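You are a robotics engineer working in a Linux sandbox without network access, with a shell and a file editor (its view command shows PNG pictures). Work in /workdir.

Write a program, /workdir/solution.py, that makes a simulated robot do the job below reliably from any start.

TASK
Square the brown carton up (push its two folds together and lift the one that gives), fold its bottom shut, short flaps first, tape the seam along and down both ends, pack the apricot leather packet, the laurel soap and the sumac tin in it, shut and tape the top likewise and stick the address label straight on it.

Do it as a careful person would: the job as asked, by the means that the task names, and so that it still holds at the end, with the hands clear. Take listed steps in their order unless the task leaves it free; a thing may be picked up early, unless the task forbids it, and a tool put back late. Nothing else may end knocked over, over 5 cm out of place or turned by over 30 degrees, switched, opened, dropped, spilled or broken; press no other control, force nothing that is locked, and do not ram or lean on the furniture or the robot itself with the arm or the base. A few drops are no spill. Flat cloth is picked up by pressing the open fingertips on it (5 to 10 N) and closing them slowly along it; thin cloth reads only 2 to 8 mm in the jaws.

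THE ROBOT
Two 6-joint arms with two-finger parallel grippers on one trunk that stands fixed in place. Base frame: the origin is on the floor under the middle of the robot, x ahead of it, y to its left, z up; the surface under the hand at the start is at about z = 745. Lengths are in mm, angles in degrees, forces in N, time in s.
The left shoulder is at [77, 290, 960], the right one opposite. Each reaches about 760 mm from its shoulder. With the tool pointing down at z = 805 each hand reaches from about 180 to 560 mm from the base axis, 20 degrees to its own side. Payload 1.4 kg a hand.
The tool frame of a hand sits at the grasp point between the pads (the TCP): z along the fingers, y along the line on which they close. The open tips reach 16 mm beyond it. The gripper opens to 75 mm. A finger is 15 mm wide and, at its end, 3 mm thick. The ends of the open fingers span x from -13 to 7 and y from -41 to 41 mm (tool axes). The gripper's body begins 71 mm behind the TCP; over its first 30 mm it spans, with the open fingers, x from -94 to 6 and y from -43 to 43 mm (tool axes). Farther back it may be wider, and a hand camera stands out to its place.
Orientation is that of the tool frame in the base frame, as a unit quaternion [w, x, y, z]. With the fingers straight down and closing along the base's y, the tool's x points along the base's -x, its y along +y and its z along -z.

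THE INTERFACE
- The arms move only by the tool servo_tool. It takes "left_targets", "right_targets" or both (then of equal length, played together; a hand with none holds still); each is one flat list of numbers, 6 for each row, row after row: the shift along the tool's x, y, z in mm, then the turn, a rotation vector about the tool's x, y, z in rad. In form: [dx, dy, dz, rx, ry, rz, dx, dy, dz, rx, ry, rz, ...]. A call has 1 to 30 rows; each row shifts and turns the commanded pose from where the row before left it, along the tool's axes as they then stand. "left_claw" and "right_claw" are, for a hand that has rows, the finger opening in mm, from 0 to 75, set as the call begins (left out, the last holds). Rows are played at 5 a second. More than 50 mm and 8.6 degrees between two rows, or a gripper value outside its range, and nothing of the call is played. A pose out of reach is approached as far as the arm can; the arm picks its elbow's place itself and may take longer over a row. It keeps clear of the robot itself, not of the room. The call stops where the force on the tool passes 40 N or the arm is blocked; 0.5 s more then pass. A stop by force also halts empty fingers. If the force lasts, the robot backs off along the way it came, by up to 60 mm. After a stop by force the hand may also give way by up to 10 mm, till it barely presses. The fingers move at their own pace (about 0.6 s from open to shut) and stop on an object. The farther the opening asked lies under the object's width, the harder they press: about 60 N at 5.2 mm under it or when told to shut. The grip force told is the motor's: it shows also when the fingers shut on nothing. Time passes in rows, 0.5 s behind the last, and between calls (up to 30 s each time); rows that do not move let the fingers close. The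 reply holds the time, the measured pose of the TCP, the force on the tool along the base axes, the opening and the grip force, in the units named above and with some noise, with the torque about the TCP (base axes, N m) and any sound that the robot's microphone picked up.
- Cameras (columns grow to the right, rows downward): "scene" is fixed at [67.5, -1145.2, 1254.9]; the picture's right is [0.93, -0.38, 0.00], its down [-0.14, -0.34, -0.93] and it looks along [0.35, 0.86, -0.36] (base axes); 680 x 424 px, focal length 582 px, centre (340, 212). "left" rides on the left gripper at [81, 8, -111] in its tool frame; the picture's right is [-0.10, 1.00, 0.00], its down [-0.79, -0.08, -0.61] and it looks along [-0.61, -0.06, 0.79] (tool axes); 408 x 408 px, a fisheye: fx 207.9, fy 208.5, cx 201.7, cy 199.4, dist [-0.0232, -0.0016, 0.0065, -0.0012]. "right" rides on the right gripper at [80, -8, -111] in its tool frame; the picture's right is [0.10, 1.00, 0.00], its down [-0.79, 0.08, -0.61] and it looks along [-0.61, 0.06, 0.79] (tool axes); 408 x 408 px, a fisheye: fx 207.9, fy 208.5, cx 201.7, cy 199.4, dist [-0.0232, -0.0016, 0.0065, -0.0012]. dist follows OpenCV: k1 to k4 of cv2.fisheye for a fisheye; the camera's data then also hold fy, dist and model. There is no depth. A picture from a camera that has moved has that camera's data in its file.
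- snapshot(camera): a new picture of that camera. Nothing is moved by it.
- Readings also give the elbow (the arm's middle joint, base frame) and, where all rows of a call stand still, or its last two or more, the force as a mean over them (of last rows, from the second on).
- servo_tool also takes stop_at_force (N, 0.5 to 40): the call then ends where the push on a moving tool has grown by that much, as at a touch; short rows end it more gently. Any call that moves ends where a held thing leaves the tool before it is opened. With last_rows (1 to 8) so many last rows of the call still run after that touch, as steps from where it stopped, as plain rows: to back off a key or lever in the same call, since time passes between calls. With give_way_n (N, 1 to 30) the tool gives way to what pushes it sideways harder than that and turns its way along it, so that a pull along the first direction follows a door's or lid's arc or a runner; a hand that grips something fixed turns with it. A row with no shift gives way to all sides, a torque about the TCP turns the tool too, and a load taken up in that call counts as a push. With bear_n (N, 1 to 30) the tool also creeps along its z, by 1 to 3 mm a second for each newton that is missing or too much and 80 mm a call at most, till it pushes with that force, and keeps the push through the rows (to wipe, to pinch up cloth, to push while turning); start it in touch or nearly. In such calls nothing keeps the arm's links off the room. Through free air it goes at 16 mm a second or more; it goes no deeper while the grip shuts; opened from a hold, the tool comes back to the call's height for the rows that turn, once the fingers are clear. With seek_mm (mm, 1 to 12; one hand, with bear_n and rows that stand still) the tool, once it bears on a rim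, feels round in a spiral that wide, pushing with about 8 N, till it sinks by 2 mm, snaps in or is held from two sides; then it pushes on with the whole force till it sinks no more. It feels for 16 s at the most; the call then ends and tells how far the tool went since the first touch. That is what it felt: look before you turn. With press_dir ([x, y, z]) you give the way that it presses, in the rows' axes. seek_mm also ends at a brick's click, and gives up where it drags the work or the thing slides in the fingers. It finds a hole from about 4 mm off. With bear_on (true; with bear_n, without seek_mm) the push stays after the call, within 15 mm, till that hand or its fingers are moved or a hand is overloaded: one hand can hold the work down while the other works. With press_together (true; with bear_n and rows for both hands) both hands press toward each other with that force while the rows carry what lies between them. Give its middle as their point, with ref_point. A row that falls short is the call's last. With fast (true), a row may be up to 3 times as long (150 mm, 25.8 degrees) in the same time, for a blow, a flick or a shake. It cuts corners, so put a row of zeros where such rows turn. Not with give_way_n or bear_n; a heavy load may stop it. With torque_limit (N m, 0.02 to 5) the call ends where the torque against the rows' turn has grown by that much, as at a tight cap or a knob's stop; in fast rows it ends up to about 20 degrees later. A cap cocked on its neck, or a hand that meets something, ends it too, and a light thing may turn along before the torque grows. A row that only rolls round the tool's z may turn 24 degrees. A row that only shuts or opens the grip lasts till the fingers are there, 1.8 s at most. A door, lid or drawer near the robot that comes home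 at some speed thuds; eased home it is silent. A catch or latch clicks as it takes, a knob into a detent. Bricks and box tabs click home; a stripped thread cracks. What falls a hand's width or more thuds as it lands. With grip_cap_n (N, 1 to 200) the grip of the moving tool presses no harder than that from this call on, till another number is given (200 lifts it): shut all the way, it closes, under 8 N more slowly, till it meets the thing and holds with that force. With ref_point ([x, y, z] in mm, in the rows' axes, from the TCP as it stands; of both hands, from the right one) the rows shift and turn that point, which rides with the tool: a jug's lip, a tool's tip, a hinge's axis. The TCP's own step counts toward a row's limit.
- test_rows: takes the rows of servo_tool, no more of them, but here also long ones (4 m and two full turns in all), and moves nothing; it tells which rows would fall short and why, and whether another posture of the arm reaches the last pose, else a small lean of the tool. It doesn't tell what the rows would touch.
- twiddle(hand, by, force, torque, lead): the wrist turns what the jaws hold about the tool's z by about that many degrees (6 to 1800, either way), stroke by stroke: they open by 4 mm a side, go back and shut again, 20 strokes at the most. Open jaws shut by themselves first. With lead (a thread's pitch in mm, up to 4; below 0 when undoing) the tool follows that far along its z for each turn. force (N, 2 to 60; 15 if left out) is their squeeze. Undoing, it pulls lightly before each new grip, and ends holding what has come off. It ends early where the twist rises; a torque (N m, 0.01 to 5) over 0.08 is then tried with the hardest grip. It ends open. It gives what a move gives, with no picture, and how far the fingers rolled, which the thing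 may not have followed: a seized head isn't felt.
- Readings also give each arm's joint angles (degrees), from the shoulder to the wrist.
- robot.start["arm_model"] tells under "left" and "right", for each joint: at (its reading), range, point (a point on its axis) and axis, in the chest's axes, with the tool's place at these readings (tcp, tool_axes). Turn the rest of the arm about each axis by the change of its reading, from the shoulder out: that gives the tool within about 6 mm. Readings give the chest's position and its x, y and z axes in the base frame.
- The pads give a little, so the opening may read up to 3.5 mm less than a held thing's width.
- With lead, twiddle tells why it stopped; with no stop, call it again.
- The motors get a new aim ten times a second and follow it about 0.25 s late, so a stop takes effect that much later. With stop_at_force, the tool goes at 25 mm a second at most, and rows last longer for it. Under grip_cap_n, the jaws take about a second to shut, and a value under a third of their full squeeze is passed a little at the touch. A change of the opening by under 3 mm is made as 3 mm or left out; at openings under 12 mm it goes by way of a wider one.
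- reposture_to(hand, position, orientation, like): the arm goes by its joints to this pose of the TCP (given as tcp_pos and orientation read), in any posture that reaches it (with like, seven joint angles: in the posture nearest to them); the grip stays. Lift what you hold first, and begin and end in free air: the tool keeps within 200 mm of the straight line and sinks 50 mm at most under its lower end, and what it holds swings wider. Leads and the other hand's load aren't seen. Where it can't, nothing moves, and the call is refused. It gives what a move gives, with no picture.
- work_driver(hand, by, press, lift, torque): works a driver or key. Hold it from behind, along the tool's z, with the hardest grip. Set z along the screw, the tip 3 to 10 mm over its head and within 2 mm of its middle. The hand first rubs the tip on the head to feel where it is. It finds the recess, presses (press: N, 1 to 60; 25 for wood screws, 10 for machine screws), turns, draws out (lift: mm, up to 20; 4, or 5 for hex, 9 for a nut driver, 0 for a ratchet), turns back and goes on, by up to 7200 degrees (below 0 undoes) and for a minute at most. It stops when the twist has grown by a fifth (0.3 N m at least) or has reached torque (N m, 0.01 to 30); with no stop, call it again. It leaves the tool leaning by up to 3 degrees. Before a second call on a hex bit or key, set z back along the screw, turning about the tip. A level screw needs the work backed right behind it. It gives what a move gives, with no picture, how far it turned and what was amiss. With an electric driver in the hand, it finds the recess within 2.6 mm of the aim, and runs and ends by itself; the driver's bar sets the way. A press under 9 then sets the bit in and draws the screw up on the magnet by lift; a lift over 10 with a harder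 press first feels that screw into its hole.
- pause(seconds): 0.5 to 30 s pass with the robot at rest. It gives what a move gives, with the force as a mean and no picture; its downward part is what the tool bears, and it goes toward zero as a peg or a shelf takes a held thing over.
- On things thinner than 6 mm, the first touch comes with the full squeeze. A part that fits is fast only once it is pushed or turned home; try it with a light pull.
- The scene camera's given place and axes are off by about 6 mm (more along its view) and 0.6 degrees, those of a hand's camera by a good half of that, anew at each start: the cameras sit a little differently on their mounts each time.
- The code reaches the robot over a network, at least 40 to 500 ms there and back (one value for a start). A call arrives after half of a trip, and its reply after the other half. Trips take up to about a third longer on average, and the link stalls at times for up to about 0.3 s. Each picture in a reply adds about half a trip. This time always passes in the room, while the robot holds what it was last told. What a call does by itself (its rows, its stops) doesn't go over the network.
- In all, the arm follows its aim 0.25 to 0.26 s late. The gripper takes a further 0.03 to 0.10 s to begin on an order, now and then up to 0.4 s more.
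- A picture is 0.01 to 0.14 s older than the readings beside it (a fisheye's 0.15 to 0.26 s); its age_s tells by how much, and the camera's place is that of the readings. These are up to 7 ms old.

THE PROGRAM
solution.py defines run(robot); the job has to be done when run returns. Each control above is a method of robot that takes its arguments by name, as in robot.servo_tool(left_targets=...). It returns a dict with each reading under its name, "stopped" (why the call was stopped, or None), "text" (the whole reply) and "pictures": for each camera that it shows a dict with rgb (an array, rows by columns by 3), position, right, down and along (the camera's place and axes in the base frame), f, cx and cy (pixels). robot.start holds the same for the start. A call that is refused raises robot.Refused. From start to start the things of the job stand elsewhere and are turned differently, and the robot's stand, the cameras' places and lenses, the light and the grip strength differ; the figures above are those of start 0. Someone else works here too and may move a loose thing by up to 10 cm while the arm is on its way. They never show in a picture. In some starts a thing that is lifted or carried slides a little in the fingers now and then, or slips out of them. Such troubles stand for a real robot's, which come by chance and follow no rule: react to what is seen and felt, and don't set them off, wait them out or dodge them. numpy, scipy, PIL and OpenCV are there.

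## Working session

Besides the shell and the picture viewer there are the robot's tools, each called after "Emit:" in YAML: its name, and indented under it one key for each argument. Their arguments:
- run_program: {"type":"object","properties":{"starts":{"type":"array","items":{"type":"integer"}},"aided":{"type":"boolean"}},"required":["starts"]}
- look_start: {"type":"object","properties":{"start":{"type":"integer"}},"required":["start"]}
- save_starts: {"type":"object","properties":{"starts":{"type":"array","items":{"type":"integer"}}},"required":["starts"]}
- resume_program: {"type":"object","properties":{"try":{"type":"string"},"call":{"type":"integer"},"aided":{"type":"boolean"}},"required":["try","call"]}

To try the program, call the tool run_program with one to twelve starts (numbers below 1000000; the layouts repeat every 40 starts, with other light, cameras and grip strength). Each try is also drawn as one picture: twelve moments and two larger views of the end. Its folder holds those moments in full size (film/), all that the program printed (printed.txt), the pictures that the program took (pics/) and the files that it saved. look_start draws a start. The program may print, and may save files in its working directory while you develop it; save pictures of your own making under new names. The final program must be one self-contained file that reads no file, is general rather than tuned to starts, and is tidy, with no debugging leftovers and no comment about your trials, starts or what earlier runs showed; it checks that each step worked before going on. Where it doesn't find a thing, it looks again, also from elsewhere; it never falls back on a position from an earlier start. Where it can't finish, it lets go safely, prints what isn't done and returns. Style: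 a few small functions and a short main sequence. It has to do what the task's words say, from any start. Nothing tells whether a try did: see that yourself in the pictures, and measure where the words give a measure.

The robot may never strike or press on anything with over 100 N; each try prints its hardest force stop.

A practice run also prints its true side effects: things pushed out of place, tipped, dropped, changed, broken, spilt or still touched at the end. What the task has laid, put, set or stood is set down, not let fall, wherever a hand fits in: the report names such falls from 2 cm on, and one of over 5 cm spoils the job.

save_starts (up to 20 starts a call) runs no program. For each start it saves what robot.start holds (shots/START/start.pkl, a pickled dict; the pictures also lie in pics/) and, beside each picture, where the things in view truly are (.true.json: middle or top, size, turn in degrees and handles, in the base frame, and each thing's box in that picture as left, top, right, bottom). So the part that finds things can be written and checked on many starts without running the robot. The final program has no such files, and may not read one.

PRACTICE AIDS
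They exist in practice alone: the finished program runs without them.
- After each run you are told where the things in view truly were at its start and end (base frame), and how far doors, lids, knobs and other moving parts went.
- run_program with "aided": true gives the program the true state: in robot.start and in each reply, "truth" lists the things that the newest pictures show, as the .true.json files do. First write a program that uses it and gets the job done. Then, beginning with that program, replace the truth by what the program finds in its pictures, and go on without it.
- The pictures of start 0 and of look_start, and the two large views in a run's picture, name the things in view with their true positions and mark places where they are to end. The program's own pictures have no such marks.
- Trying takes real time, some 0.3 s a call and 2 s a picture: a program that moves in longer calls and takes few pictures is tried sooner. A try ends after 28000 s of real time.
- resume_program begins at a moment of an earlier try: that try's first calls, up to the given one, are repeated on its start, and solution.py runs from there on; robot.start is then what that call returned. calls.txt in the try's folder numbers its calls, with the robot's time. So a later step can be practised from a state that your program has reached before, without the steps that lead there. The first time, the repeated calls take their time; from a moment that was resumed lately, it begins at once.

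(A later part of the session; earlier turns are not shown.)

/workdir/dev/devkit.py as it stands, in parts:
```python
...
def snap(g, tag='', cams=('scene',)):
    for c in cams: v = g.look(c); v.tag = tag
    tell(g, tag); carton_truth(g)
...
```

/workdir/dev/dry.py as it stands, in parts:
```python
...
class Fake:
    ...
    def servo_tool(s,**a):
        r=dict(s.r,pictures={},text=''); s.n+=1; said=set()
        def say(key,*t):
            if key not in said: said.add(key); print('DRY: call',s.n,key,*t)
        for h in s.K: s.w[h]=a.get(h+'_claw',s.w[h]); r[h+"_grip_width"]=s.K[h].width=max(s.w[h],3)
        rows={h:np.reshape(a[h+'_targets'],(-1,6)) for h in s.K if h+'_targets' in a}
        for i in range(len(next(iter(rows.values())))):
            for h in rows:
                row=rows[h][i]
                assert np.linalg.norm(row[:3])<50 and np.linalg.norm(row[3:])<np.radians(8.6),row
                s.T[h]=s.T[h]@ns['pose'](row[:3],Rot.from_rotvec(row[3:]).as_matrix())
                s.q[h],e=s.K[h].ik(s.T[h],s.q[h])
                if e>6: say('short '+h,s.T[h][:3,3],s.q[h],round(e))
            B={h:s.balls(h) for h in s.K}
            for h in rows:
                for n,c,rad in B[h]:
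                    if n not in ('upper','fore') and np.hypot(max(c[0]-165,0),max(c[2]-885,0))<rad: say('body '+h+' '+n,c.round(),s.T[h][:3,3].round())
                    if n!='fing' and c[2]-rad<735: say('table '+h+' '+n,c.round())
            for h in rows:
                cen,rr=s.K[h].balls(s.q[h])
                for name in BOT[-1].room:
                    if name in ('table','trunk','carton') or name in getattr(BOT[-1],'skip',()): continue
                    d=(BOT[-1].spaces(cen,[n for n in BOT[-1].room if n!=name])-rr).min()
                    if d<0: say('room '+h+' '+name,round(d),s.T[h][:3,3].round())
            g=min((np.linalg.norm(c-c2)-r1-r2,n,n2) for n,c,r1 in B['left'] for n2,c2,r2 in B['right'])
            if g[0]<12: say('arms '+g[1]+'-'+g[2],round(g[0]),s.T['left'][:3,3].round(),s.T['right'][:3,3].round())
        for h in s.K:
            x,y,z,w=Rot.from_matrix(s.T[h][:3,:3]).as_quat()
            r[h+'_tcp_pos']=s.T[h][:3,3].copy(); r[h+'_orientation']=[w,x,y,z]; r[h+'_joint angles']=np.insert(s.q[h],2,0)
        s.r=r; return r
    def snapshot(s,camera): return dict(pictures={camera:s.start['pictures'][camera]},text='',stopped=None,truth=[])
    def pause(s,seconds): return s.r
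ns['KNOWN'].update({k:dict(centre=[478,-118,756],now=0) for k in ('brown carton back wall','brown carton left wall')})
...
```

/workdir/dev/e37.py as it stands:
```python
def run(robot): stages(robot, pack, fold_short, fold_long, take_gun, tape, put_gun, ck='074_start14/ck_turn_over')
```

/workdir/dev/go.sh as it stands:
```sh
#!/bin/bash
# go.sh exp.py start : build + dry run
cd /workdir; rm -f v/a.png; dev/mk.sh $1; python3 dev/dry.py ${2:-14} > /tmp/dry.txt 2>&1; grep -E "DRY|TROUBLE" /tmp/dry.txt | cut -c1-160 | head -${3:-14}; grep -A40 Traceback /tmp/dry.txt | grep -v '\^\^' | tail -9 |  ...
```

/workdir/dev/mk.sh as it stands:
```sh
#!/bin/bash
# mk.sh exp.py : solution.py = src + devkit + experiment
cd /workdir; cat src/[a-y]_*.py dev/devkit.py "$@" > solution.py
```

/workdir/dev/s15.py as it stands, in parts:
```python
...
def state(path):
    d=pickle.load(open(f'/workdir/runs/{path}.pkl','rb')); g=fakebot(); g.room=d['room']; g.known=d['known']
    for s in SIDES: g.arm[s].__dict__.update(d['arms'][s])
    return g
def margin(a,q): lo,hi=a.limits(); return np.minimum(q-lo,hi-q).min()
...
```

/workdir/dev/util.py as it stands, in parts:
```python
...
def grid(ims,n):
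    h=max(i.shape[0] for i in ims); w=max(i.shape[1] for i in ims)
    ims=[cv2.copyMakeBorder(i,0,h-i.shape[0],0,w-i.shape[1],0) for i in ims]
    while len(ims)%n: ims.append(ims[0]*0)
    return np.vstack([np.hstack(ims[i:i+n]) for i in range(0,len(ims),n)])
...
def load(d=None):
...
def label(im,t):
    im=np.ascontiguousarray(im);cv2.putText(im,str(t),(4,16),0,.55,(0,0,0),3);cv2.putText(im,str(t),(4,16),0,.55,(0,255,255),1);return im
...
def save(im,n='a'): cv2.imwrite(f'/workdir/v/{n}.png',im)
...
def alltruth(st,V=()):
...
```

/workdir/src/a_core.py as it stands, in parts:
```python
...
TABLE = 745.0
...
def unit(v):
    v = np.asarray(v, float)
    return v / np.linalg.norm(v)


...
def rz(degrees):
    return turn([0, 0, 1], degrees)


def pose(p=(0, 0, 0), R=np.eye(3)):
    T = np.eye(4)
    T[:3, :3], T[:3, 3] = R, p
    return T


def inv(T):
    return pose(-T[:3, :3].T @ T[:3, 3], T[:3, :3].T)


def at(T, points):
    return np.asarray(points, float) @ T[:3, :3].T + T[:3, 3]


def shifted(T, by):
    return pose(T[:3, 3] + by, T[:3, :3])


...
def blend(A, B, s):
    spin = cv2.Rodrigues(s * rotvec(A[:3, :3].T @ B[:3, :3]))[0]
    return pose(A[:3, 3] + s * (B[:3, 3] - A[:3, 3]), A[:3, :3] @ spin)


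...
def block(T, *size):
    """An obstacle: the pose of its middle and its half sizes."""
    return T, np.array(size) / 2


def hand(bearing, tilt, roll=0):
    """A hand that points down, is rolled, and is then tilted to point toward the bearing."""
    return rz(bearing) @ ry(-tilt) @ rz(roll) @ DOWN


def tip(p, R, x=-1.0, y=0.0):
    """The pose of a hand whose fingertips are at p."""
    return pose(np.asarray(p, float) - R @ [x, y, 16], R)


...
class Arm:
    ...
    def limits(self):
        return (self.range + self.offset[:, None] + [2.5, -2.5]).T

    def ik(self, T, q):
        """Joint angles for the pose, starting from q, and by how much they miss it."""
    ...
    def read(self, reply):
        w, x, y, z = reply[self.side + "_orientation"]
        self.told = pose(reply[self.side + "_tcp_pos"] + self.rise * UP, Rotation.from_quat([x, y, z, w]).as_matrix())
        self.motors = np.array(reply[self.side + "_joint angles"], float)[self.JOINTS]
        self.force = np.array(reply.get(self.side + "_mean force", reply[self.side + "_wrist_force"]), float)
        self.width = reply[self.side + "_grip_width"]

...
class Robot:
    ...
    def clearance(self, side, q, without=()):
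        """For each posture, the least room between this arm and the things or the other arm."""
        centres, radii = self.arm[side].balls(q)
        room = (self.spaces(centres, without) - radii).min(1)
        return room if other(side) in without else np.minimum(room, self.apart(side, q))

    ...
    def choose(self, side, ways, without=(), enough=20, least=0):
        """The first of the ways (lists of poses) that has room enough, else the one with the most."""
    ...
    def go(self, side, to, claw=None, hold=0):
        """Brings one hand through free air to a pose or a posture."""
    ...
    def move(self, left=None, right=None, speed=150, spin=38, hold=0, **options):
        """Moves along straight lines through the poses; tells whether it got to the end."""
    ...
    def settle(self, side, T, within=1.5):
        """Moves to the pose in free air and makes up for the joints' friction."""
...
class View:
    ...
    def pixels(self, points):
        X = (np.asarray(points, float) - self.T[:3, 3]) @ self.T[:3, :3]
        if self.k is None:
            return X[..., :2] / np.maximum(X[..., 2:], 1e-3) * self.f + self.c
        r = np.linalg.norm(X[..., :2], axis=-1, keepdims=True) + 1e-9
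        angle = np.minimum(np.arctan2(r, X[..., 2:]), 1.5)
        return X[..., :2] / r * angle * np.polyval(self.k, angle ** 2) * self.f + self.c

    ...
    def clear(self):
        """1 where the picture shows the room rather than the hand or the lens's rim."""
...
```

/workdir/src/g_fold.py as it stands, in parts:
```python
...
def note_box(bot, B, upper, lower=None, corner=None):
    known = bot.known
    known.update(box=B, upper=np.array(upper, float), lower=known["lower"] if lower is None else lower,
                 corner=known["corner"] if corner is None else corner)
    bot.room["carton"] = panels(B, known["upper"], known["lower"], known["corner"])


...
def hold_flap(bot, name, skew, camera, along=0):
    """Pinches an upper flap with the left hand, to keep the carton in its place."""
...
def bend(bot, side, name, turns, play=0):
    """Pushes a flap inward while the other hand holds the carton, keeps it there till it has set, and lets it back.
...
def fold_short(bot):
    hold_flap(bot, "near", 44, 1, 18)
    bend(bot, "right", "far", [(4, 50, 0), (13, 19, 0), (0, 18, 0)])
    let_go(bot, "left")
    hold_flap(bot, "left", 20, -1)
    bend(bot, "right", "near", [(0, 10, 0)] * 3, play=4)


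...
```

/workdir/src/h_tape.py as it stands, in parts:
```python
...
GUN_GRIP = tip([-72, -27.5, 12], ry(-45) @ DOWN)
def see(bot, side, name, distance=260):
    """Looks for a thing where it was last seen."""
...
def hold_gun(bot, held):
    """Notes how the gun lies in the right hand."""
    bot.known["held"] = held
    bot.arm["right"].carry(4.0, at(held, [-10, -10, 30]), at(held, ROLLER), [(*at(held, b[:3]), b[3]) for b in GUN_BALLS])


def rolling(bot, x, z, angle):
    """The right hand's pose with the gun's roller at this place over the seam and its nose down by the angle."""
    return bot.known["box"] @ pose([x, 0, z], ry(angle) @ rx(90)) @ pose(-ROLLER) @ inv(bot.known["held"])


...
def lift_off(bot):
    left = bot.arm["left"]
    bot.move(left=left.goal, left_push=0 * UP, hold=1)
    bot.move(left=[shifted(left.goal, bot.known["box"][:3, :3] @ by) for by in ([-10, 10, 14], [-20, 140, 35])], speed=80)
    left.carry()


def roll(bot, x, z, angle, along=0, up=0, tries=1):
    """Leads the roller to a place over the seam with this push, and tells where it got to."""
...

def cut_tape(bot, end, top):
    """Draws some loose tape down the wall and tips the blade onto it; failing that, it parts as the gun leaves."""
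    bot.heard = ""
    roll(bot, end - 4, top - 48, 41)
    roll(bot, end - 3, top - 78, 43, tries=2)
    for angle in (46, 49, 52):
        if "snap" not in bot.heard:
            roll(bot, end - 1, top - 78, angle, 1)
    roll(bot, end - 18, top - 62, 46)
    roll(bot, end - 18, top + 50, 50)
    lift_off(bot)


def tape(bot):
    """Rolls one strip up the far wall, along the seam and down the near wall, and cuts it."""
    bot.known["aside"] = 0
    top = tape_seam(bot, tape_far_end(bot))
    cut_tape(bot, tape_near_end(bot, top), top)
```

```bash
cd /workdir/dev && cat > s31.py <<'E'
from s15 import *
g=state('074_start14/ck_turn_over'); R=g.arm['right']; hold_gun(g,inv(GUN_GRIP)); R.width=22
for B,lo in ((pose([385,-78,TABLE+130.5],rz(14)),[0]*4),(pose([430,-68,TABLE+59.3],rz(14)),[90]*4),(pose([440,-68,TABLE+59.3],rz(14)),[90]*4)):
    g.known['lower']=lo; note_box(g,B,[90]*4); print(B[:3,3])
    for x,z in ((-125,13),(-128,-19),(-143,0),(-143,60),(-143,110),(-130,110),(-110,130),(-160,20),(-200,20)):
        out=[]
        for a in (38,42,46,50,55,60,70):
            T=rolling(g,x,z,a); 
            q,m=min((R.ik(T,np.array(s,float)) for s in ([20,10,90,50,90,0],[40,10,130,20,90,90],[60,10,130,20,60,-90],R.q)),key=lambda p:p[1])
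            lo_,hi=R.limits(); j=np.minimum(q-lo_,hi-q).argmin()
            out.append(f'{a}:{margin(R,q):.0f}j{j+1}' if m<3 else f'{a}:miss{m:.0f}j{j+1}')
            out[-1]+=f"/{g.clearance('right',q,('carton','left'))[0]:.0f}"
        print('  ',x,z,*out)
E
python3 s31.py
```

```text
[385.  -78.  875.5]
   -125 13 38:7j2/59 42:15j2/73 46:22j2/76 50:23j6/79 55:23j6/82 60:23j6/83 70:23j6/83
   -128 -19 38:1j2/41 42:10j2/47 46:16j3/54 50:20j3/60 55:23j6/68 60:23j6/73 70:23j6/80
   -143 0 38:0j2/46 42:8j2/52 46:16j2/55 50:23j6/58 55:23j6/61 60:23j6/64 70:23j6/65
   -143 60 38:10j2/64 42:17j2/76 46:23j2/80 50:23j6/80 55:23j6/80 60:21j4/80 70:14j4/80
   -143 110 38:18j2/78 42:22j4/87 46:20j4/96 50:18j4/105 55:15j4/114 60:12j4/114 70:4j4/114
   -130 110 38:20j2/82 42:23j6/91 46:23j6/100 50:20j4/108 55:17j4/117 60:13j4/123 70:5j4/123
   -110 130 38:23j6/93 42:23j6/101 46:23j6/109 50:20j4/116 55:16j4/124 60:12j4/130 70:2j4/139
   -160 20 38:miss5j2/44 42:6j2/50 46:13j2/50 50:20j2/50 55:23j6/50 60:23j6/50 70:20j4/50
   -200 20 38:miss42j2/-7 42:miss15j2/5 46:7j2/12 50:11j2/12 55:16j4/12 60:16j4/12 70:14j4/12
[430.  -68.  804.3]
   -125 13 38:0j3/40 42:5j3/51 46:9j3/59 50:14j3/59 55:21j3/59 60:23j6/59 70:23j6/59
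   -128 -19 38:miss57j3/59 42:miss20j3/41 46:3j3/27 50:8j3/27 55:14j3/27 60:21j3/27 70:23j6/27
   -143 0 38:miss26j3/42 42:1j3/32 46:5j3/44 50:10j3/46 55:16j3/46 60:22j3/46 70:23j6/46
   -143 60 38:10j3/66 42:14j3/73 46:19j3/80 50:23j3/87 55:23j6/95 60:23j6/104 70:23j6/106
   -143 110 38:20j2/81 42:24j6/92 46:23j6/101 50:23j6/110 55:23j6/114 60:23j6/114 70:23j4/114
   -130 110 38:22j3/87 42:23j6/97 46:23j6/106 50:23j6/114 55:23j6/122 60:23j6/126 70:23j6/126
   -110 130 38:23j6/99 42:23j6/107 46:23j6/114 50:23j6/121 55:23j6/128 60:23j6/134 70:20j4/141
   -160 20 38:2j3/27 42:5j3/34 46:9j3/42 50:13j3/50 55:19j3/59 60:23j6/66 70:23j6/66
   -200 20 38:miss57j2/-37 42:miss17j2/-5 46:6j2/13 50:12j3/20 55:16j3/27 60:21j3/35 70:23j6/51
[440.  -68.  804.3]
   -125 13 38:1j3/44 42:6j3/57 46:11j3/59 50:16j3/59 55:22j3/59 60:24j6/59 70:24j6/59
   -128 -19 38:miss51j3/59 42:miss11j3/38 46:4j3/27 50:9j3/27 55:16j3/27 60:22j3/27 70:24j6/27
   -143 0 38:miss23j3/44 42:1j3/36 46:6j3/46 50:11j3/46 55:17j3/46 60:24j3/46 70:24j6/46
   -143 60 38:11j3/73 42:15j3/80 46:20j3/87 50:24j3/95 55:24j6/103 60:24j6/106 70:24j6/106
   -143 110 38:22j3/86 42:25j6/96 46:25j6/105 50:25j6/113 55:24j6/122 60:24j6/124 70:23j4/124
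   -130 110 38:23j3/93 42:25j6/102 46:24j6/110 50:24j6/117 55:24j6/125 60:24j6/131 70:24j4/136
   -110 130 38:24j6/103 42:24j6/111 46:24j6/118 50:24j6/124 55:24j6/130 60:24j6/135 70:20j4/142
   -160 20 38:2j3/35 42:5j3/43 46:10j3/50 50:14j3/58 55:20j3/66 60:24j6/66 70:24j6/66
   -200 20 38:miss35j2/-16 42:1j2/13 46:9j3/20 50:12j3/27 55:17j3/35 60:22j3/43 70:24j6/59
```

```bash
cd /workdir && tail -32 runs/068_start14/printed.txt | cut -c1-170; echo; grep -B3 -A3 snap runs/06[2-9]*/printed.txt | cut -c1-170 | head -70
```

```text
hold 3.5 [32.8  4.9 55.9] [  4.   -1.1 -18.9]
hold -3.5 [27.6  3.4 54.5] [ -2.8  -0.2 -17.8]
hold 0 [31.8  4.  56.3] [  0.6  -1.  -18.8]
  call 279 heard: rip
279 [-108   71   41] [-110.4    0.6   68.1] [ 3.8  2.5 -5.7]
280 [-130   68   40] [-134.     2.5   67.1] [ 5.   2.7 -4.5]
281 [-130   48   39] [-132.8    3.3   50.4] [ 5.4  2.7 -5.1]
282 [-127   48   39] [-131.7    4.5   47.1] [ 5.7  1.7 -4. ]
283 [-127   48   39] [-132.1   -1.    46. ] [ 7.1  2.7 -5.4]
  call 284 heard: rip
284 [-130.1   48.    39. ] [-128.7   -2.1   52.3] [12.1  2.2 -4.6]
  call 285 heard: rip
285 [-130.1   26.    39. ] [-128.3    0.7   33.5] [11.7  2.2 -4.1]
  call 286 heard: rip
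286 [-130.1    5.    40. ] [-129.5    3.1   12.8] [12.8  2.6 -5.3]
288 near l [405. -70. 937.] e[-8.  1. -6.] a2 P[ -4.9  -1.5 -18. ] w75 r [ 253. -108.  896.] e[-1.  6.  8.] a2 P[11.8  5.6 -5.3] w22
     Bt1 C[ 405 -139  876]y18t90 Ft2 e gun[ 187 -122 1013]y18t91
289 [-134.1    3.    44. ] [-139.8   -2.4   -0. ] [ 3.6  2.1 -3.8]
290 [-136.1   -8.    48. ] [-139.3   -3.   -12. ] [ 2.3  1.5 -3.1]
291 [-140.1  -10.    55. ] [-141.6   -0.6  -12.6] [ 0.7  0.5 -1.3]
292 [-145.1  -12.    62. ] [-153.5    3.1  -12.9] [ 2.5  2.2 -4.8]
293 [-150.1  -14.    68. ] [-162.1    6.7   -9.6] [ 2.6  2.2 -6.1]
295 cut l [407. -68. 938.] e[-6.  2. -5.] a2 P[  0.5  -0.1 -17.9] w75 r [ 207. -123.  870.] e[-3.  2.  2.] a1 P[ 0.7  1.6 -3.3] w22
     e gun[ 211 -117 1011]y19t91
checkpoint tape at call 297
297  l [377.  61. 993.] e[ 0. -1.  1.] a0 P[ 0.2  0.1 -0. ] w75 r [ 207. -123.  870.] e[-3.  2.  1.] a1 P[ 0.8  2.  -4. ] w22
     C[ 405 -140  876]y18t90 e gun[ 212 -117 1010]y19t91 eeder[433 223 787]y-169t0
  call 298 STOP ['right hand out of reach, approached as far as the arm can: row 12 (row 12: joint 4 at its end (1 is at the shoulder); short by 21.0 mm and 5.0 degrees)'
  call 298 heard: snap
TROUBLE the right hand was stopped on its way
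299 trouble l [377.  61. 993.] e[ 0. -1.  1.] a0 P[ 0.2  0.1 -0. ] w75 r [ 306. -148. 1182.] e[-0.  6. 13.] a4 P[ 8.6 -0.8 -4.8] w22
     e gun[ 185 -147 1247]y7t74

runs/062_start14/printed.txt-     e gun[ 254 -106 1001]y17t90
runs/062_start14/printed.txt-checkpoint tape2 at call 330
runs/062_start14/printed.txt-330  r [ 311. -100.  875.] e[-3. -2. -6.] a1 P[ 4.2  1.3 -1. ] w22
runs/062_start14/printed.txt:  call 331 heard: snap
runs/062_start14/printed.txt-      roller [-129.9    2.5    0.5]
runs/062_start14/printed.txt-332 (-125.0, 4, 50) r [309. -97. 877.] e[-5.  1. -4.] a1 P[ 3.   1.4 -1.2] w22
runs/062_start14/printed.txt-     e gun[ 271  -99 1012]y18t91
--
runs/064_start14/printed.txt:  call 332 heard: snap, rip
runs/064_start14/printed.txt-332 (-128, 10, 42) roller [-127.    -1.9    8.2] alpha 42 P [ 7.6  0.5 -0.8]
runs/064_start14/printed.txt-  call 333 heard: rip
runs/064_start14/printed.txt-333 (-128, 30, 42) roller [-126.3   -0.6   30.2] alpha 42 P [7.  0.1 0.8]
--
runs/065_start14/printed.txt-348 away l [455. -60. 932.] e[ 1.  0. -5.] a1 P[ -0.4   0.4 -19.6] w75 r [ 288. -104.  885.] e[-4. -0. -1.] a1 P[ 1.7  1.7 -1.7] w22
runs/065_start14/printed.txt-      soap[ 360 -362  766]y-90t0 B92 Bb90 Bt1 C[ 462 -133  876]y15t90 Fb90 Ft1 L88 Lb94 Lt-0 acket[402 391 760]y-169t0 aflet[ 807 -115  878]y
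runs/065_start14/printed.txt:  call 350 heard: snap
runs/065_start14/printed.txt-354 off l [448. -52. 993.] e[ 1. -1. -0.] a1 P[-0.   0.1  0.4] w75 r [ 478. -258.  912.] e[-8.  1. -5.] a2 P[ 0.8  0.1 -0.3] w22
runs/065_start14/printed.txt-     L87 e gun[ 448 -256 1049]y19t92 label[427 255 825]y-169t0
runs/065_start14/printed.txt-view score 1.07 [ 68.  26.  84.  30. 138.  52.]
--
runs/066_start14/printed.txt-249 (104, 71, 52) [103.8  -2.5  56.2] [-0.7 -0.  -0.4]
runs/066_start14/printed.txt-250 (103, 71, 52) [103.8 -14.9  46.1] [-2.4  0.1 -5.1]
runs/066_start14/printed.txt-251 (85, 71, 50) [100.9 -15.4  46.6] [-5.4 -0.  -4.4]
runs/066_start14/printed.txt:  call 252 heard: snap
runs/066_start14/printed.txt-254 (30, 71, 42) [ 24.4 -12.2  31.3] [-0.1  3.3 -6.9]
runs/066_start14/printed.txt-255 (-40, 71, 42) [ -9.1 -14.3  65.4] [-4.9  2.9 -5.6]
runs/066_start14/printed.txt-256 (-103, 71, 42) [-42.9  -0.8 110.1] [-8.5  2.5 -7.1]
--
runs/068_start14/printed.txt-297  l [377.  61. 993.] e[ 0. -1.  1.] a0 P[ 0.2  0.1 -0. ] w75 r [ 207. -123.  870.] e[-3.  2.  1.] a1 P[ 0.8  2.  -4. ] w22
runs/068_start14/printed.txt-     C[ 405 -140  876]y18t90 e gun[ 212 -117 1010]y19t91 eeder[433 223 787]y-169t0
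runs/068_start14/printed.txt-  call 298 STOP ['right hand out of reach, approached as far as the arm can: row 12 (row 12: joint 4 at its end (1 is at the shoulder); short
runs/068_start14/printed.txt:  call 298 heard: snap
runs/068_start14/printed.txt-TROUBLE the right hand was stopped on its way
runs/068_start14/printed.txt-299 trouble l [377.  61. 993.] e[ 0. -1.  1.] a0 P[ 0.2  0.1 -0. ] w75 r [ 306. -148. 1182.] e[-0.  6. 13.] a4 P[ 8.6 -0.8 -4.8] w22
runs/068_start14/printed.txt-     e gun[ 185 -147 1247]y7t74
```

```bash
cd /workdir && python3 - <<'E'
import re
p='src/h_tape.py'; s=open(p).read()
a=s.index('def cut_tape'); b=s.index('def tape(bot)')
s=s[:a]+'''def cut_tape(bot, end, top):
    """Tips the blade onto the tape; if that does not part it, it parts as the gun is drawn away."""
    bot.heard = ""
    for out, angle in ((-2, 48), (0, 55), (4, 62), (8, 68)):
        if "snap" not in bot.heard:
            roll(bot, end - out, top - 44, angle, 4)
    snap(bot, "cut")
    roll(bot, end - 18, top - 40, 55)
    roll(bot, end - 18, top + 50, 50)
    roll(bot, end - 8, top + 95, 44)
    lift_off(bot)


'''+s[b:]
open(p,'w').write(s)
p='src/g_fold.py'; s=open(p).read()
s=s.replace('''    hold_flap(bot, "left", 20, -1)
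    bend(bot, "right", "near", [(0, 10, 0)] * 3, play=4)
''','''    upright = bot.known["upper"][2] > -15
    hold_flap(bot, "left", 20 + 8 * upright, -1, 88 * upright)
    bend(bot, "right", "near", [(45, 14, -45) if upright else (0, 10, 0)] * 3, play=4)
''')
open(p,'w').write(s)
p='dev/dry.py'; s=open(p).read()
s=s.replace("def snapshot(s,camera): return","def snapshot(s,camera): s.n+=1; return").replace("def pause(s,seconds): return","def pause(s,seconds): s.n+=1; return")
s=s.replace("if name in ('table','trunk','carton') or","if name in ('table','trunk','carton','packet','soap','tin','gun') and (name in ('table','trunk','carton') or s.w[h]>45) or")
s=s.replace("if d<0: say('room '","if d<(-8 if name=='trays' else 0): say('room '")
open(p,'w').write(s)
E
dev/go.sh dev/e37.py 14 30; grep checkpoint /tmp/dry.txt
```

```text
DRY: call 372 room left packet -14 [395. 391. 768.]
DRY: call 395 room right soap -17 [ 358. -366.  771.]
DRY: call 420 room right tin -12 [ 458. -366.  778.]
DRY: call 543 room right gun -18 [ 361. -518.  778.]
built
checkpoint pack at call 440
checkpoint fold_short at call 491
checkpoint fold_long at call 533
checkpoint take_gun at call 546
checkpoint tape at call 599
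checkpoint put_gun at call 607
```

Emit:
resume_program:
  try: "074_start14"
  call: 360
  aided: true

```text
start 14: the program crashed; ended at 979 s after 37 calls; force stops 0; side effects: gift soap is still touched; picture: runs/075_start14/film.png
truly, at the start (base frame, mm): apricot leather packet middle [402.0, 390.0, 760.0], turned -170.0 degrees; brown carton inside top [446.0, -24.0, 823.0], turned -90.0 degrees; laurel soap middle [360.0, -362.0, 766.0], turned -90.0 degrees; sumac tin middle [460.0, -366.0, 763.0], turned -94.0 degrees; address label middle [427.0, 255.0, 825.0], turned -170.0 degrees; brown carton back bottom flap middle [402.0, -174.0, 756.0], turned to 0.0 degrees (shut 90.0, open 0.0); brown carton right bottom flap middle [406.0, -209.0, 749.0], turned to -0.0 degrees (shut 90.0, open 0.0); brown carton left bottom flap middle [406.0, 11.0, 753.0], turned to 0.0 degrees (shut 90.0, open 0.0); label feeder middle [433.0, 222.0, 787.0], turned -170.0 degrees; brown carton front bottom flap middle [402.0, -24.0, 747.0], turned to 0.0 degrees (shut 90.0, open 0.0); brown carton back wall middle [496.0, -173.0, 756.0], turned to 178.0 degrees (shut 90.0, open 0.0); brown carton right wall middle [496.0, -209.0, 749.0], turned to 2.0 degrees (shut 90.0, open 0.0); brown carton left wall middle [495.0, 12.0, 753.0], turned to 2.0 degrees (shut 90.0, open 0.0); label tray middle [420.0, 297.0, 751.0], turned -170.0 degrees; brown carton back top flap middle [590.0, -173.0, 756.0], turned to 0.0 degrees (shut 90.0, open 0.0); brown carton right top flap middle [586.0, -208.0, 749.0], turned to -0.0 degrees (shut 90.0, open 0.0)
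truly, at the end (base frame, mm): brown carton middle [460.0, -136.0, 802.0], turned -166.0 degrees; apricot leather packet middle [443.0, -95.0, 762.0], turned -166.0 degrees; brown carton inside top [441.0, -61.0, 753.0], turned -166.0 degrees; laurel soap middle [361.0, -361.0, 766.0], turned -89.0 degrees; sumac tin middle [460.0, -366.0, 763.0], turned -94.0 degrees; address label middle [427.0, 255.0, 825.0], turned -169.0 degrees; tape gun tray middle [420.0, -449.0, 751.0], turned -94.0 degrees; red tape gun middle [425.0, -496.0, 779.0], turned -4.0 degrees; pane tray middle [500.0, -403.0, 595.0], turned -90.0 degrees; label tray middle [420.0, 297.0, 751.0], turned -169.0 degrees; label feeder middle [433.0, 223.0, 787.0], turned -169.0 degrees; brown carton right wall middle [329.0, -90.0, 802.0], turned to 87.4 degrees (shut 90.0, open 0.0); brown carton front bottom flap middle [450.0, -99.0, 747.0], turned to 90.2 degrees (shut 90.0, open 0.0); brown carton front top flap middle [459.0, -135.0, 896.0], turned to 1.0 degrees (shut 90.0, open 0.0); brown carton right bottom flap middle [366.0, -79.0, 751.0], turned to 90.0 degrees (shut 90.0, open 0.0); balcony door left sash middle [589.0, 541.0, 1107.0], slid to 0.0 (shut 0.0, open 600.0)
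truly, parts that move: brown carton back bottom flap turns from 90 (shut) to 0 (open) degrees: 0 at the start, 0 to 90.4 on the way, 90.3 at the end; brown carton right bottom flap turns from 90 (shut) to 0 (open) degrees: -0 at the start, -0 to 93.4 on the way, 90 at the end; brown carton left bottom flap turns from 90 (shut) to 0 (open) degrees: 0 at the start, 0 to 90.7 on the way, 90 at the end; brown carton front bottom flap turns from 90 (shut) to 0 (open) degrees: 0 at the start, 0 to 90.3 on the way, 90.2 at the end; brown carton back wall turns from 90 (shut) to 0 (open) degrees: 178 at the start, 92.6 to 178 on the way, 92.6 at the end; brown carton right wall turns from 90 (shut) to 0 (open) degrees: 2 at the start, 2 to 87.4 on the way, 87.4 at the end; brown carton left wall turns from 90 (shut) to 0 (open) degrees: 2 at the start, 2 to 87.4 on the way, 87.4 at the end; brown carton back top flap turns from 90 (shut) to 0 (open) degrees: 0 at the start, -2 to 0.1 on the way, -1.1 at the end
01.] e[ 2. -1. -1.] a0 P[ 0.1  0.  -0.4] w75
      soap[ 360 -362  766]y-90t0 B93 C[ 460 -135  802]y-166t90 Fb90 Ft1 Lt0 R87 Rt1 acket[401 394 760]y-169t0 c tin[ 460 -366  763]y-94t0 e gun[ 425 -496  779]y-4t0 eeder[433 223 787]y-169t0 label[427 255 825]y-169t0
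width 49.8
380 in l [430. -97. 783.] e[-2.  5. -3.] a1 P[-0.1  0.2  1.7] w50 r [ 382. -369. 1001.] e[ 2. -1. -1.] a0 P[ 0.2  0.1 -0.7] w75
     Bb90 Bt-1 C[ 460 -136  802]y-166t90 L87 Lb90 Rb90 acket[442 -93 771]y-166t18
382 down l [430. -98. 781.] e[-2.  3.  8.] a1 P[ 0.3 -0.7 -0.1] w50 r [ 382. -369. 1001.] e[ 2. -1. -1.] a0 P[ 0.2  0.1 -0.7] w75
     acket[442 -93 769]y-166t18
385 out l [426. -86. 995.] e[-2.  0. -0.] a0 P[-0.1  0.5  1. ] w61 r [ 382. -369. 1001.] e[ 2. -1. -1.] a0 P[ 0.2  0.1 -0.7] w75
     Rt0 acket[443 -95 762]y-166t0
      fit [388, 390] [ 0.2 -0.6  0.  -1.8] 0.68
soap [ 343.4 -369.6  743.2] 90.00127868503122 1.1661718 0.6764146561117199
      fit [392] [-1.3  2.8 -0.5 -5.1] 0.73
soap [ 342.1 -366.8  739.9] 89.50952694618918 1.2421434 0.7338245909730621
397 gripped l [ 378.  370. 1002.] e[-2.  2. -1.] a0 P[-0.7 -0.5  2.8] w61 r [ 342. -371.  769.] e[ 0. -1. -1.] a1 P[-0.1  0.4  0.9] w46
Traceback (most recent call last):
  File "solution.py", line 1697, in run
    def run(robot): stages(robot, pack, fold_short, fold_long, take_gun, tape, put_gun, ck='074_start14/ck_turn_over')
                    ~~~~~~^^^^^^^^^^^^^^^^^^^^^^^^^^^^^^^^^^^^^^^^^^^^^^^^^^^^^^^^^^^^^^^^^^^^^^^^^^^^^^^^^^^^^^^^^^^^
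  File "solution.py", line 1682, in stages
    step(g); checkpoint(g, step.__name__); tell(g); carton_truth(g)
    ~~~~^^^
  File "solution.py", line 1575, in pack
    print("width", pick(bot, side, name))
                   ~~~~^^^^^^^^^^^^^^^^^
  File "solution.py", line 1538, in pick
    snap(bot, "gripped")
    ~~~~^^^^^^^^^^^^^^^^
  File "solution.py", line 1642, in snap
    tell(g, tag); carton_truth(g)
                  ~~~~~~~~~~~~^^^
  File "solution.py", line 1662, in carton_truth
    elif n == '' or 'tray' not in n and n != 'inside': k, s = n[-5:] or 'C', f"{np.array(t['centre']).astype(int)}y{t['yaw']:.0f}t{t.get('tilt')}"
                                                                                                                    ~^^^^^^^
KeyError: 'yaw'
```

```bash
cd /workdir && sed -i "s/y{t\['yaw'\]:.0f}t{t.get('tilt')}\"$/y{t.get('yaw',0):.0f}t{t.get('tilt')}\"/; s/elif n == '' or 'tray' not in n and n != 'inside':/elif n == '' or 'tray' not in n and 'door' not in n and n != 'inside' and 'centre' in t:/" dev/devkit.py && grep -n "t.get('yaw'" dev/devkit.py | cut -c1-120; cd dev && python3 - <<'E'
from util import *
ims=[]
for st in (14,5,8):
    V,arms,_=load(f'043_start{st}'); T=alltruth(st,V); t=T['address label']; p=np.array(t['centre'])-[12,0,0]
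    print(st,{k:v for k,v in t.items() if k!='box'}); 
    H=[v for v in V if v.arm and v.arm.side=='left']
    ok=[]
    for v in H:
        uv=v.pixels(p); d=np.linalg.norm(v.T[:3,3]-p)
        if 50<uv[0]<358 and 50<uv[1]<300 and v.clear()[int(uv[1]),int(uv[0])]: ok.append((d,v,uv))
    for d,v,uv in sorted(ok,key=lambda x:x[0])[:4]:
        r=int(208*100/d); c=cv2.getRectSubPix(v.rgb,(2*r,2*r),tuple(map(float,uv)))
        ims.append(label(cv2.resize(c[:,:,::-1],(320,320),interpolation=cv2.INTER_CUBIC),f'{st} {d:.0f}'))
save(grid(ims,4))
print({k:v for k,v in T['label feeder'].items()})
E
```

```text
85:        elif n == '' or 'tray' not in n and 'door' not in n and n != 'inside' and 'centre' in t: k, s = n[-5:] or 'C'
14 {'name': 'address label', 'centre': [427.0, 255.0, 825.0], 'size': [62.0, 100.0, 0.0], 'yaw': -170.0, 'tilt': 0, 'foot_top_z': [824.0, 826.0]}
5 {'name': 'address label', 'centre': [625.0, 275.0, 825.0], 'size': [62.0, 100.0, 0.0], 'yaw': -98.0, 'tilt': 0, 'foot_top_z': [824.0, 826.0]}
8 {'name': 'address label', 'centre': [291.0, 319.0, 825.0], 'size': [62.0, 100.0, 0.0], 'yaw': 84.0, 'tilt': 0, 'foot_top_z': [824.0, 826.0]}
{'name': 'label feeder', 'centre': [259.0, 322.0, 787.0], 'size': [120.0, 118.0, 75.0], 'yaw': 84.0, 'tilt': 0, 'foot_top_z': [750.0, 825.0]}
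```

View /workdir/v/a.png

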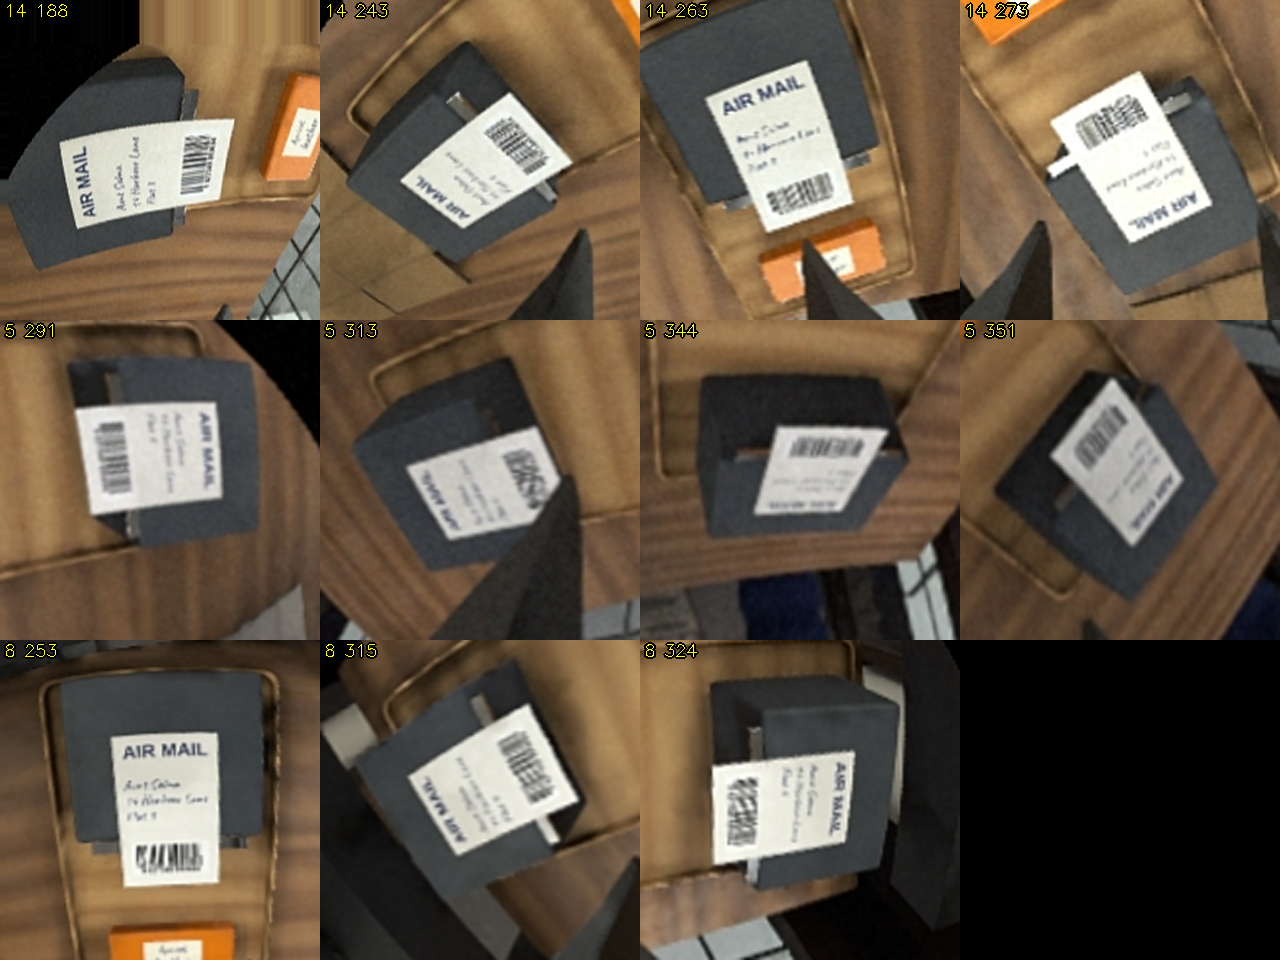

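```bash
cd /workdir && cat > src/k_label.py <<'E'


# ---------------------------------------------------------------- the label

def label_grip(L, about, tilt):
    """The pose of a hand that pinches the label's free end; it comes from the front, or by this angle from a side."""
    spot_on_it = [13 * np.sin(np.radians(about)), -33 - 4 * abs(np.sin(np.radians(about))), 0]
    return tip(at(L, spot_on_it), L[:3, :3] @ hand(90 + about, tilt, 90 if about > 0 else -90))


def take_label(bot):
    L = see(bot, "left", "label") @ pose([0, 0, 80])

    def ways():
        for tilt, about in itertools.product((75, 68, 60, 52), (1, -1, 20, -20, 40, -40, 60, -60, 80, -80, 95, -95)):
            grip = label_grip(L, about, tilt)
            yield [shifted(grip, -50 * unit(grip[:3, 2] * [1, 1, 0])), grip, shifted(grip, at(L, [0, -40, 70]) - L[:3, 3])]

    bot.grip("left", 26)
    bot.room["label"] = [block(L @ pose([0, 37, -38]), 120, 110, 75)]
    before, grip, after = bot.choose("left", ways(), enough=8)
    print("grip", (inv(L) @ grip)[:3].round(2))
    bot.go("left", before)
    bot.settle("left", before)
    snap(bot, "before", ("scene", "left"))
    bot.move(left=grip, speed=30, hold=2)
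    snap(bot, "in", ("scene", "left"))
    print(bot.grip("left", 0, 6))
    snap(bot, "shut", ("scene", "left"))
    for s in (0.15, 0.4, 0.7, 1):
        bot.move(left=blend(grip, after, s), speed=25, hold=2)
        snap(bot, s, ("scene", "left"))
E
echo "def run(robot): stages(robot, pack, fold_short, fold_long, take_gun, tape, put_gun, take_label, ck='074_start14/ck_turn_over')" > dev/e37.py; dev/go.sh dev/e37.py 14 30; grep -A3 "^grip" /tmp/dry.txt;  grep checkpoint /tmp/dry.txt
```

```text
DRY: call 372 room left packet -14 [395. 391. 768.]
DRY: call 395 room right soap -17 [ 358. -366.  771.]
DRY: call 420 room right tin -12 [ 458. -366.  778.]
DRY: call 543 room right gun -18 [ 361. -518.  778.]
built
grip [[  0.5   0.3  -0.8  24.6]
 [  0.9  -0.2   0.5 -43. ]
 [ -0.   -0.9  -0.4   6. ]]
620 before l [342. 303. 831.] e[-2. -1.  5.] a0 P[ 3.3 -0.6  0.6] w26 r [ 345. -517.  849.] e[ 0. -3.  9.] a1 P[ 3.8 -1.  -4.2] w50
checkpoint pack at call 440
checkpoint fold_short at call 491
checkpoint fold_long at call 533
checkpoint take_gun at call 546
checkpoint tape at call 599
checkpoint put_gun at call 607
checkpoint take_label at call 638
```

Emit:
resume_program:
  try: "074_start14"
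  call: 360
  aided: true

```text
start 14: the program ran to its end; ended at 1596 s after 285 calls; force stops 0; side effects: parcel label is still touched; picture: runs/076_start14/film.png
truly, at the start (base frame, mm): apricot leather packet middle [402.0, 390.0, 760.0], turned -170.0 degrees; brown carton inside top [446.0, -24.0, 823.0], turned -90.0 degrees; laurel soap middle [360.0, -362.0, 766.0], turned -90.0 degrees; sumac tin middle [460.0, -366.0, 763.0], turned -94.0 degrees; address label middle [427.0, 255.0, 825.0], turned -170.0 degrees; brown carton back bottom flap middle [402.0, -174.0, 756.0], turned to 0.0 degrees (shut 90.0, open 0.0); brown carton right bottom flap middle [406.0, -209.0, 749.0], turned to -0.0 degrees (shut 90.0, open 0.0); brown carton left bottom flap middle [406.0, 11.0, 753.0], turned to 0.0 degrees (shut 90.0, open 0.0); label feeder middle [433.0, 222.0, 787.0], turned -170.0 degrees; brown carton front bottom flap middle [402.0, -24.0, 747.0], turned to 0.0 degrees (shut 90.0, open 0.0); brown carton back wall middle [496.0, -173.0, 756.0], turned to 178.0 degrees (shut 90.0, open 0.0); brown carton right wall middle [496.0, -209.0, 749.0], turned to 2.0 degrees (shut 90.0, open 0.0); brown carton left wall middle [495.0, 12.0, 753.0], turned to 2.0 degrees (shut 90.0, open 0.0); label tray middle [420.0, 297.0, 751.0], turned -170.0 degrees; brown carton back top flap middle [590.0, -173.0, 756.0], turned to 0.0 degrees (shut 90.0, open 0.0); brown carton right top flap middle [586.0, -208.0, 749.0], turned to -0.0 degrees (shut 90.0, open 0.0)
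truly, at the end (base frame, mm): brown carton middle [458.0, -130.0, 802.0], turned -165.0 degrees; laurel soap middle [362.0, -359.0, 766.0], turned -92.0 degrees; address label middle [415.0, 299.0, 880.0], turned -163.0 degrees; red tape gun middle [426.0, -502.0, 779.0], turned -4.0 degrees; tape gun tray middle [420.0, -449.0, 751.0], turned -94.0 degrees; label tray middle [420.0, 297.0, 751.0], turned -170.0 degrees; label feeder middle [434.0, 223.0, 787.0], turned -170.0 degrees; pane tray middle [500.0, -403.0, 595.0], turned -90.0 degrees; brown carton back wall middle [413.0, 17.0, 802.0], turned to 92.5 degrees (shut 90.0, open 0.0); balcony door left sash middle [589.0, 541.0, 1107.0], slid to 0.0 (shut 0.0, open 600.0); brown carton back top flap middle [422.0, -20.0, 858.0], turned to 90.4 degrees (shut 90.0, open 0.0); brown carton left wall middle [543.0, -28.0, 802.0], turned to 87.5 degrees (shut 90.0, open 0.0); brown carton right top flap middle [364.0, -74.0, 851.0], turned to 94.4 degrees (shut 90.0, open 0.0); brown carton front top flap middle [448.0, -93.0, 858.0], turned to 90.4 degrees (shut 90.0, open 0.0); brown carton right wall middle [327.0, -85.0, 802.0], turned to 87.5 degrees (shut 90.0, open 0.0); brown carton front bottom flap middle [448.0, -93.0, 747.0], turned to 90.0 degrees (shut 90.0, open 0.0)
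truly, parts that move: brown carton back bottom flap turns from 90 (shut) to 0 (open) degrees: 0 at the start, 0 to 90.3 on the way, 90 at the end; brown carton right bottom flap turns from 90 (shut) to 0 (open) degrees: -0 at the start, -0 to 90.5 on the way, 89.7 at the end; brown carton left bottom flap turns from 90 (shut) to 0 (open) degrees: 0 at the start, 0 to 90 on the way, 89.7 at the end; brown carton front bottom flap turns from 90 (shut) to 0 (open) degrees: 0 at the start, 0 to 90.3 on the way, 90 at the end; brown carton back wall turns from 90 (shut) to 0 (open) degrees: 178 at the start, 92.5 to 178 on the way, 92.5 at the end; brown carton right wall turns from 90 (shut) to 0 (open) degrees: 2 at the start, 2 to 87.5 on the way, 87.5 at the end; brown carton left wall turns from 90 (shut) to 0 (open) degrees: 2 at the start, 2 to 87.5 on the way, 87.5 at the end; brown carton back top flap turns from 90 (shut) to 0 (open) degrees: 0 at the start, -1.1 to 90.4 on the way, 90.4 at the end
 5.1  0.9 -1.8]
602 cut l [449. -55. 859.] e[-9.  5. -9.] a3 P[ -1.4  -0.2 -21.1] w75 r [301. -98. 819.] e[-1. -0.  1.] a1 P[ 4.8  2.  -1.8] w22
     e gun[268 -99 955]y15t89
603 [-143.1   14.9   55. ] [-147.3   -2.    13.1] [ 0.9  0.7 -0.8]
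604 [-143.1  104.9   50. ] [-146.8   -0.1  103.7] [ 2.   1.4 -2.2]
605 [-133.1  149.9   44. ] [-137.4   -0.   146.9] [ 0.8  0.5 -0.4]
checkpoint tape at call 607
607  l [402.  79. 920.] e[1. 1. 3.] a0 P[ 1.5 -1.6 -2.5] w75 r [ 290. -100.  955.] e[-4. -2. -3.] a1 P[ 0.8  0.8 -0.5] w22
     e gun[ 232 -106 1079]y14t89
slid [3.9 1.3]
611 over l [402.  79. 919.] e[0. 1. 3.] a0 P[ 1.3 -1.4 -2.1] w75 r [ 539. -566.  791.] e[-1.  1. -3.] a1 P[ 1.5 -0.6 -0.5] w22
     e gun[ 424 -500  790]y-4t0
614 down l [402.  79. 919.] e[0. 1. 3.] a0 P[ 1.4 -1.5 -2.3] w75 r [ 357. -522.  771.] e[ 1. -2.  4.] a1 P[ 1.3 -0.1 -1.3] w22
     e gun[ 426 -501  780]y-4t1
checkpoint put_gun at call 616
616  l [402.  79. 919.] e[0. 1. 3.] a0 P[ 1.4 -1.5 -2.3] w75 r [ 358. -521.  839.] e[ 2. -1.  1.] a1 P[-0.8  0.3  1.2] w50
     e gun[ 426 -502  779]y-4t0
      fit [618, 620] [ 1.  -0.  -2.7  4.6] 0.56
label [424.6 248.9 749.6] -170.6691467014714 1.1354303 0.5576937627715409
grip [[  0.5   0.4  -0.8  23.8]
 [  0.9  -0.2   0.4 -42.5]
 [ -0.   -0.9  -0.5   8. ]]
627 before l [347. 304. 836.] e[-2.  0.  1.] a1 P[ 3.8 -1.6 -1.5] w26 r [ 358. -522.  840.] e[ 2. -2.  2.] a1 P[-0.1  0.1  0.3] w50
630 in l [394. 288. 838.] e[-0.  1.  1.] a0 P[ 3.5 -1.5 -1. ] w26 r [ 358. -522.  840.] e[ 2. -2.  2.] a1 P[0.  0.1 0.2] w50
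0.4
633 shut l [396. 288. 841.] e[2. 2. 4.] a1 P[ 3.  -1.6 -2.3] w0 r [ 358. -522.  840.] e[ 2. -2.  2.] a1 P[0.  0.1 0.2] w50
     eeder[434 223 787]y-170t0 label[429 255 834]y-170t0
636 0.15 l [394. 294. 851.] e[1. 1. 3.] a0 P[ 2.3 -0.7 -0.3] w0 r [ 358. -522.  840.] e[ 2. -2.  2.] a1 P[0.  0.1 0.2] w50
     label[429 262 838]y-164t22
639 0.4 l [393. 306. 870.] e[1. 3. 4.] a1 P[ 4.1 -2.  -1.6] w0 r [ 358. -522.  840.] e[ 2. -2.  2.] a1 P[0.  0.1 0.1] w50
     label[424 274 848]y-163t26
642 0.7 l [389. 316. 889.] e[-0.  2.  3.] a0 P[ 3.5 -1.6 -1.4] w0 r [ 358. -523.  840.] e[ 2. -2.  2.] a1 P[0.  0.1 0.1] w50
     label[416 287 859]y-163t35
645 1 l [388. 328. 911.] e[1. 2. 3.] a0 P[ 2.7 -1.  -0.8] w0 r [ 358. -523.  840.] e[ 2. -2.  3.] a1 P[0.  0.1 0.1] w50
     label[415 299 880]y-163t35
checkpoint take_label at call 645
645  l [388. 328. 911.] e[1. 2. 3.] a0 P[ 2.7 -1.  -0.8] w0 r [ 358. -523.  840.] e[ 2. -2.  3.] a1 P[0.  0.1 0.1] w50
```

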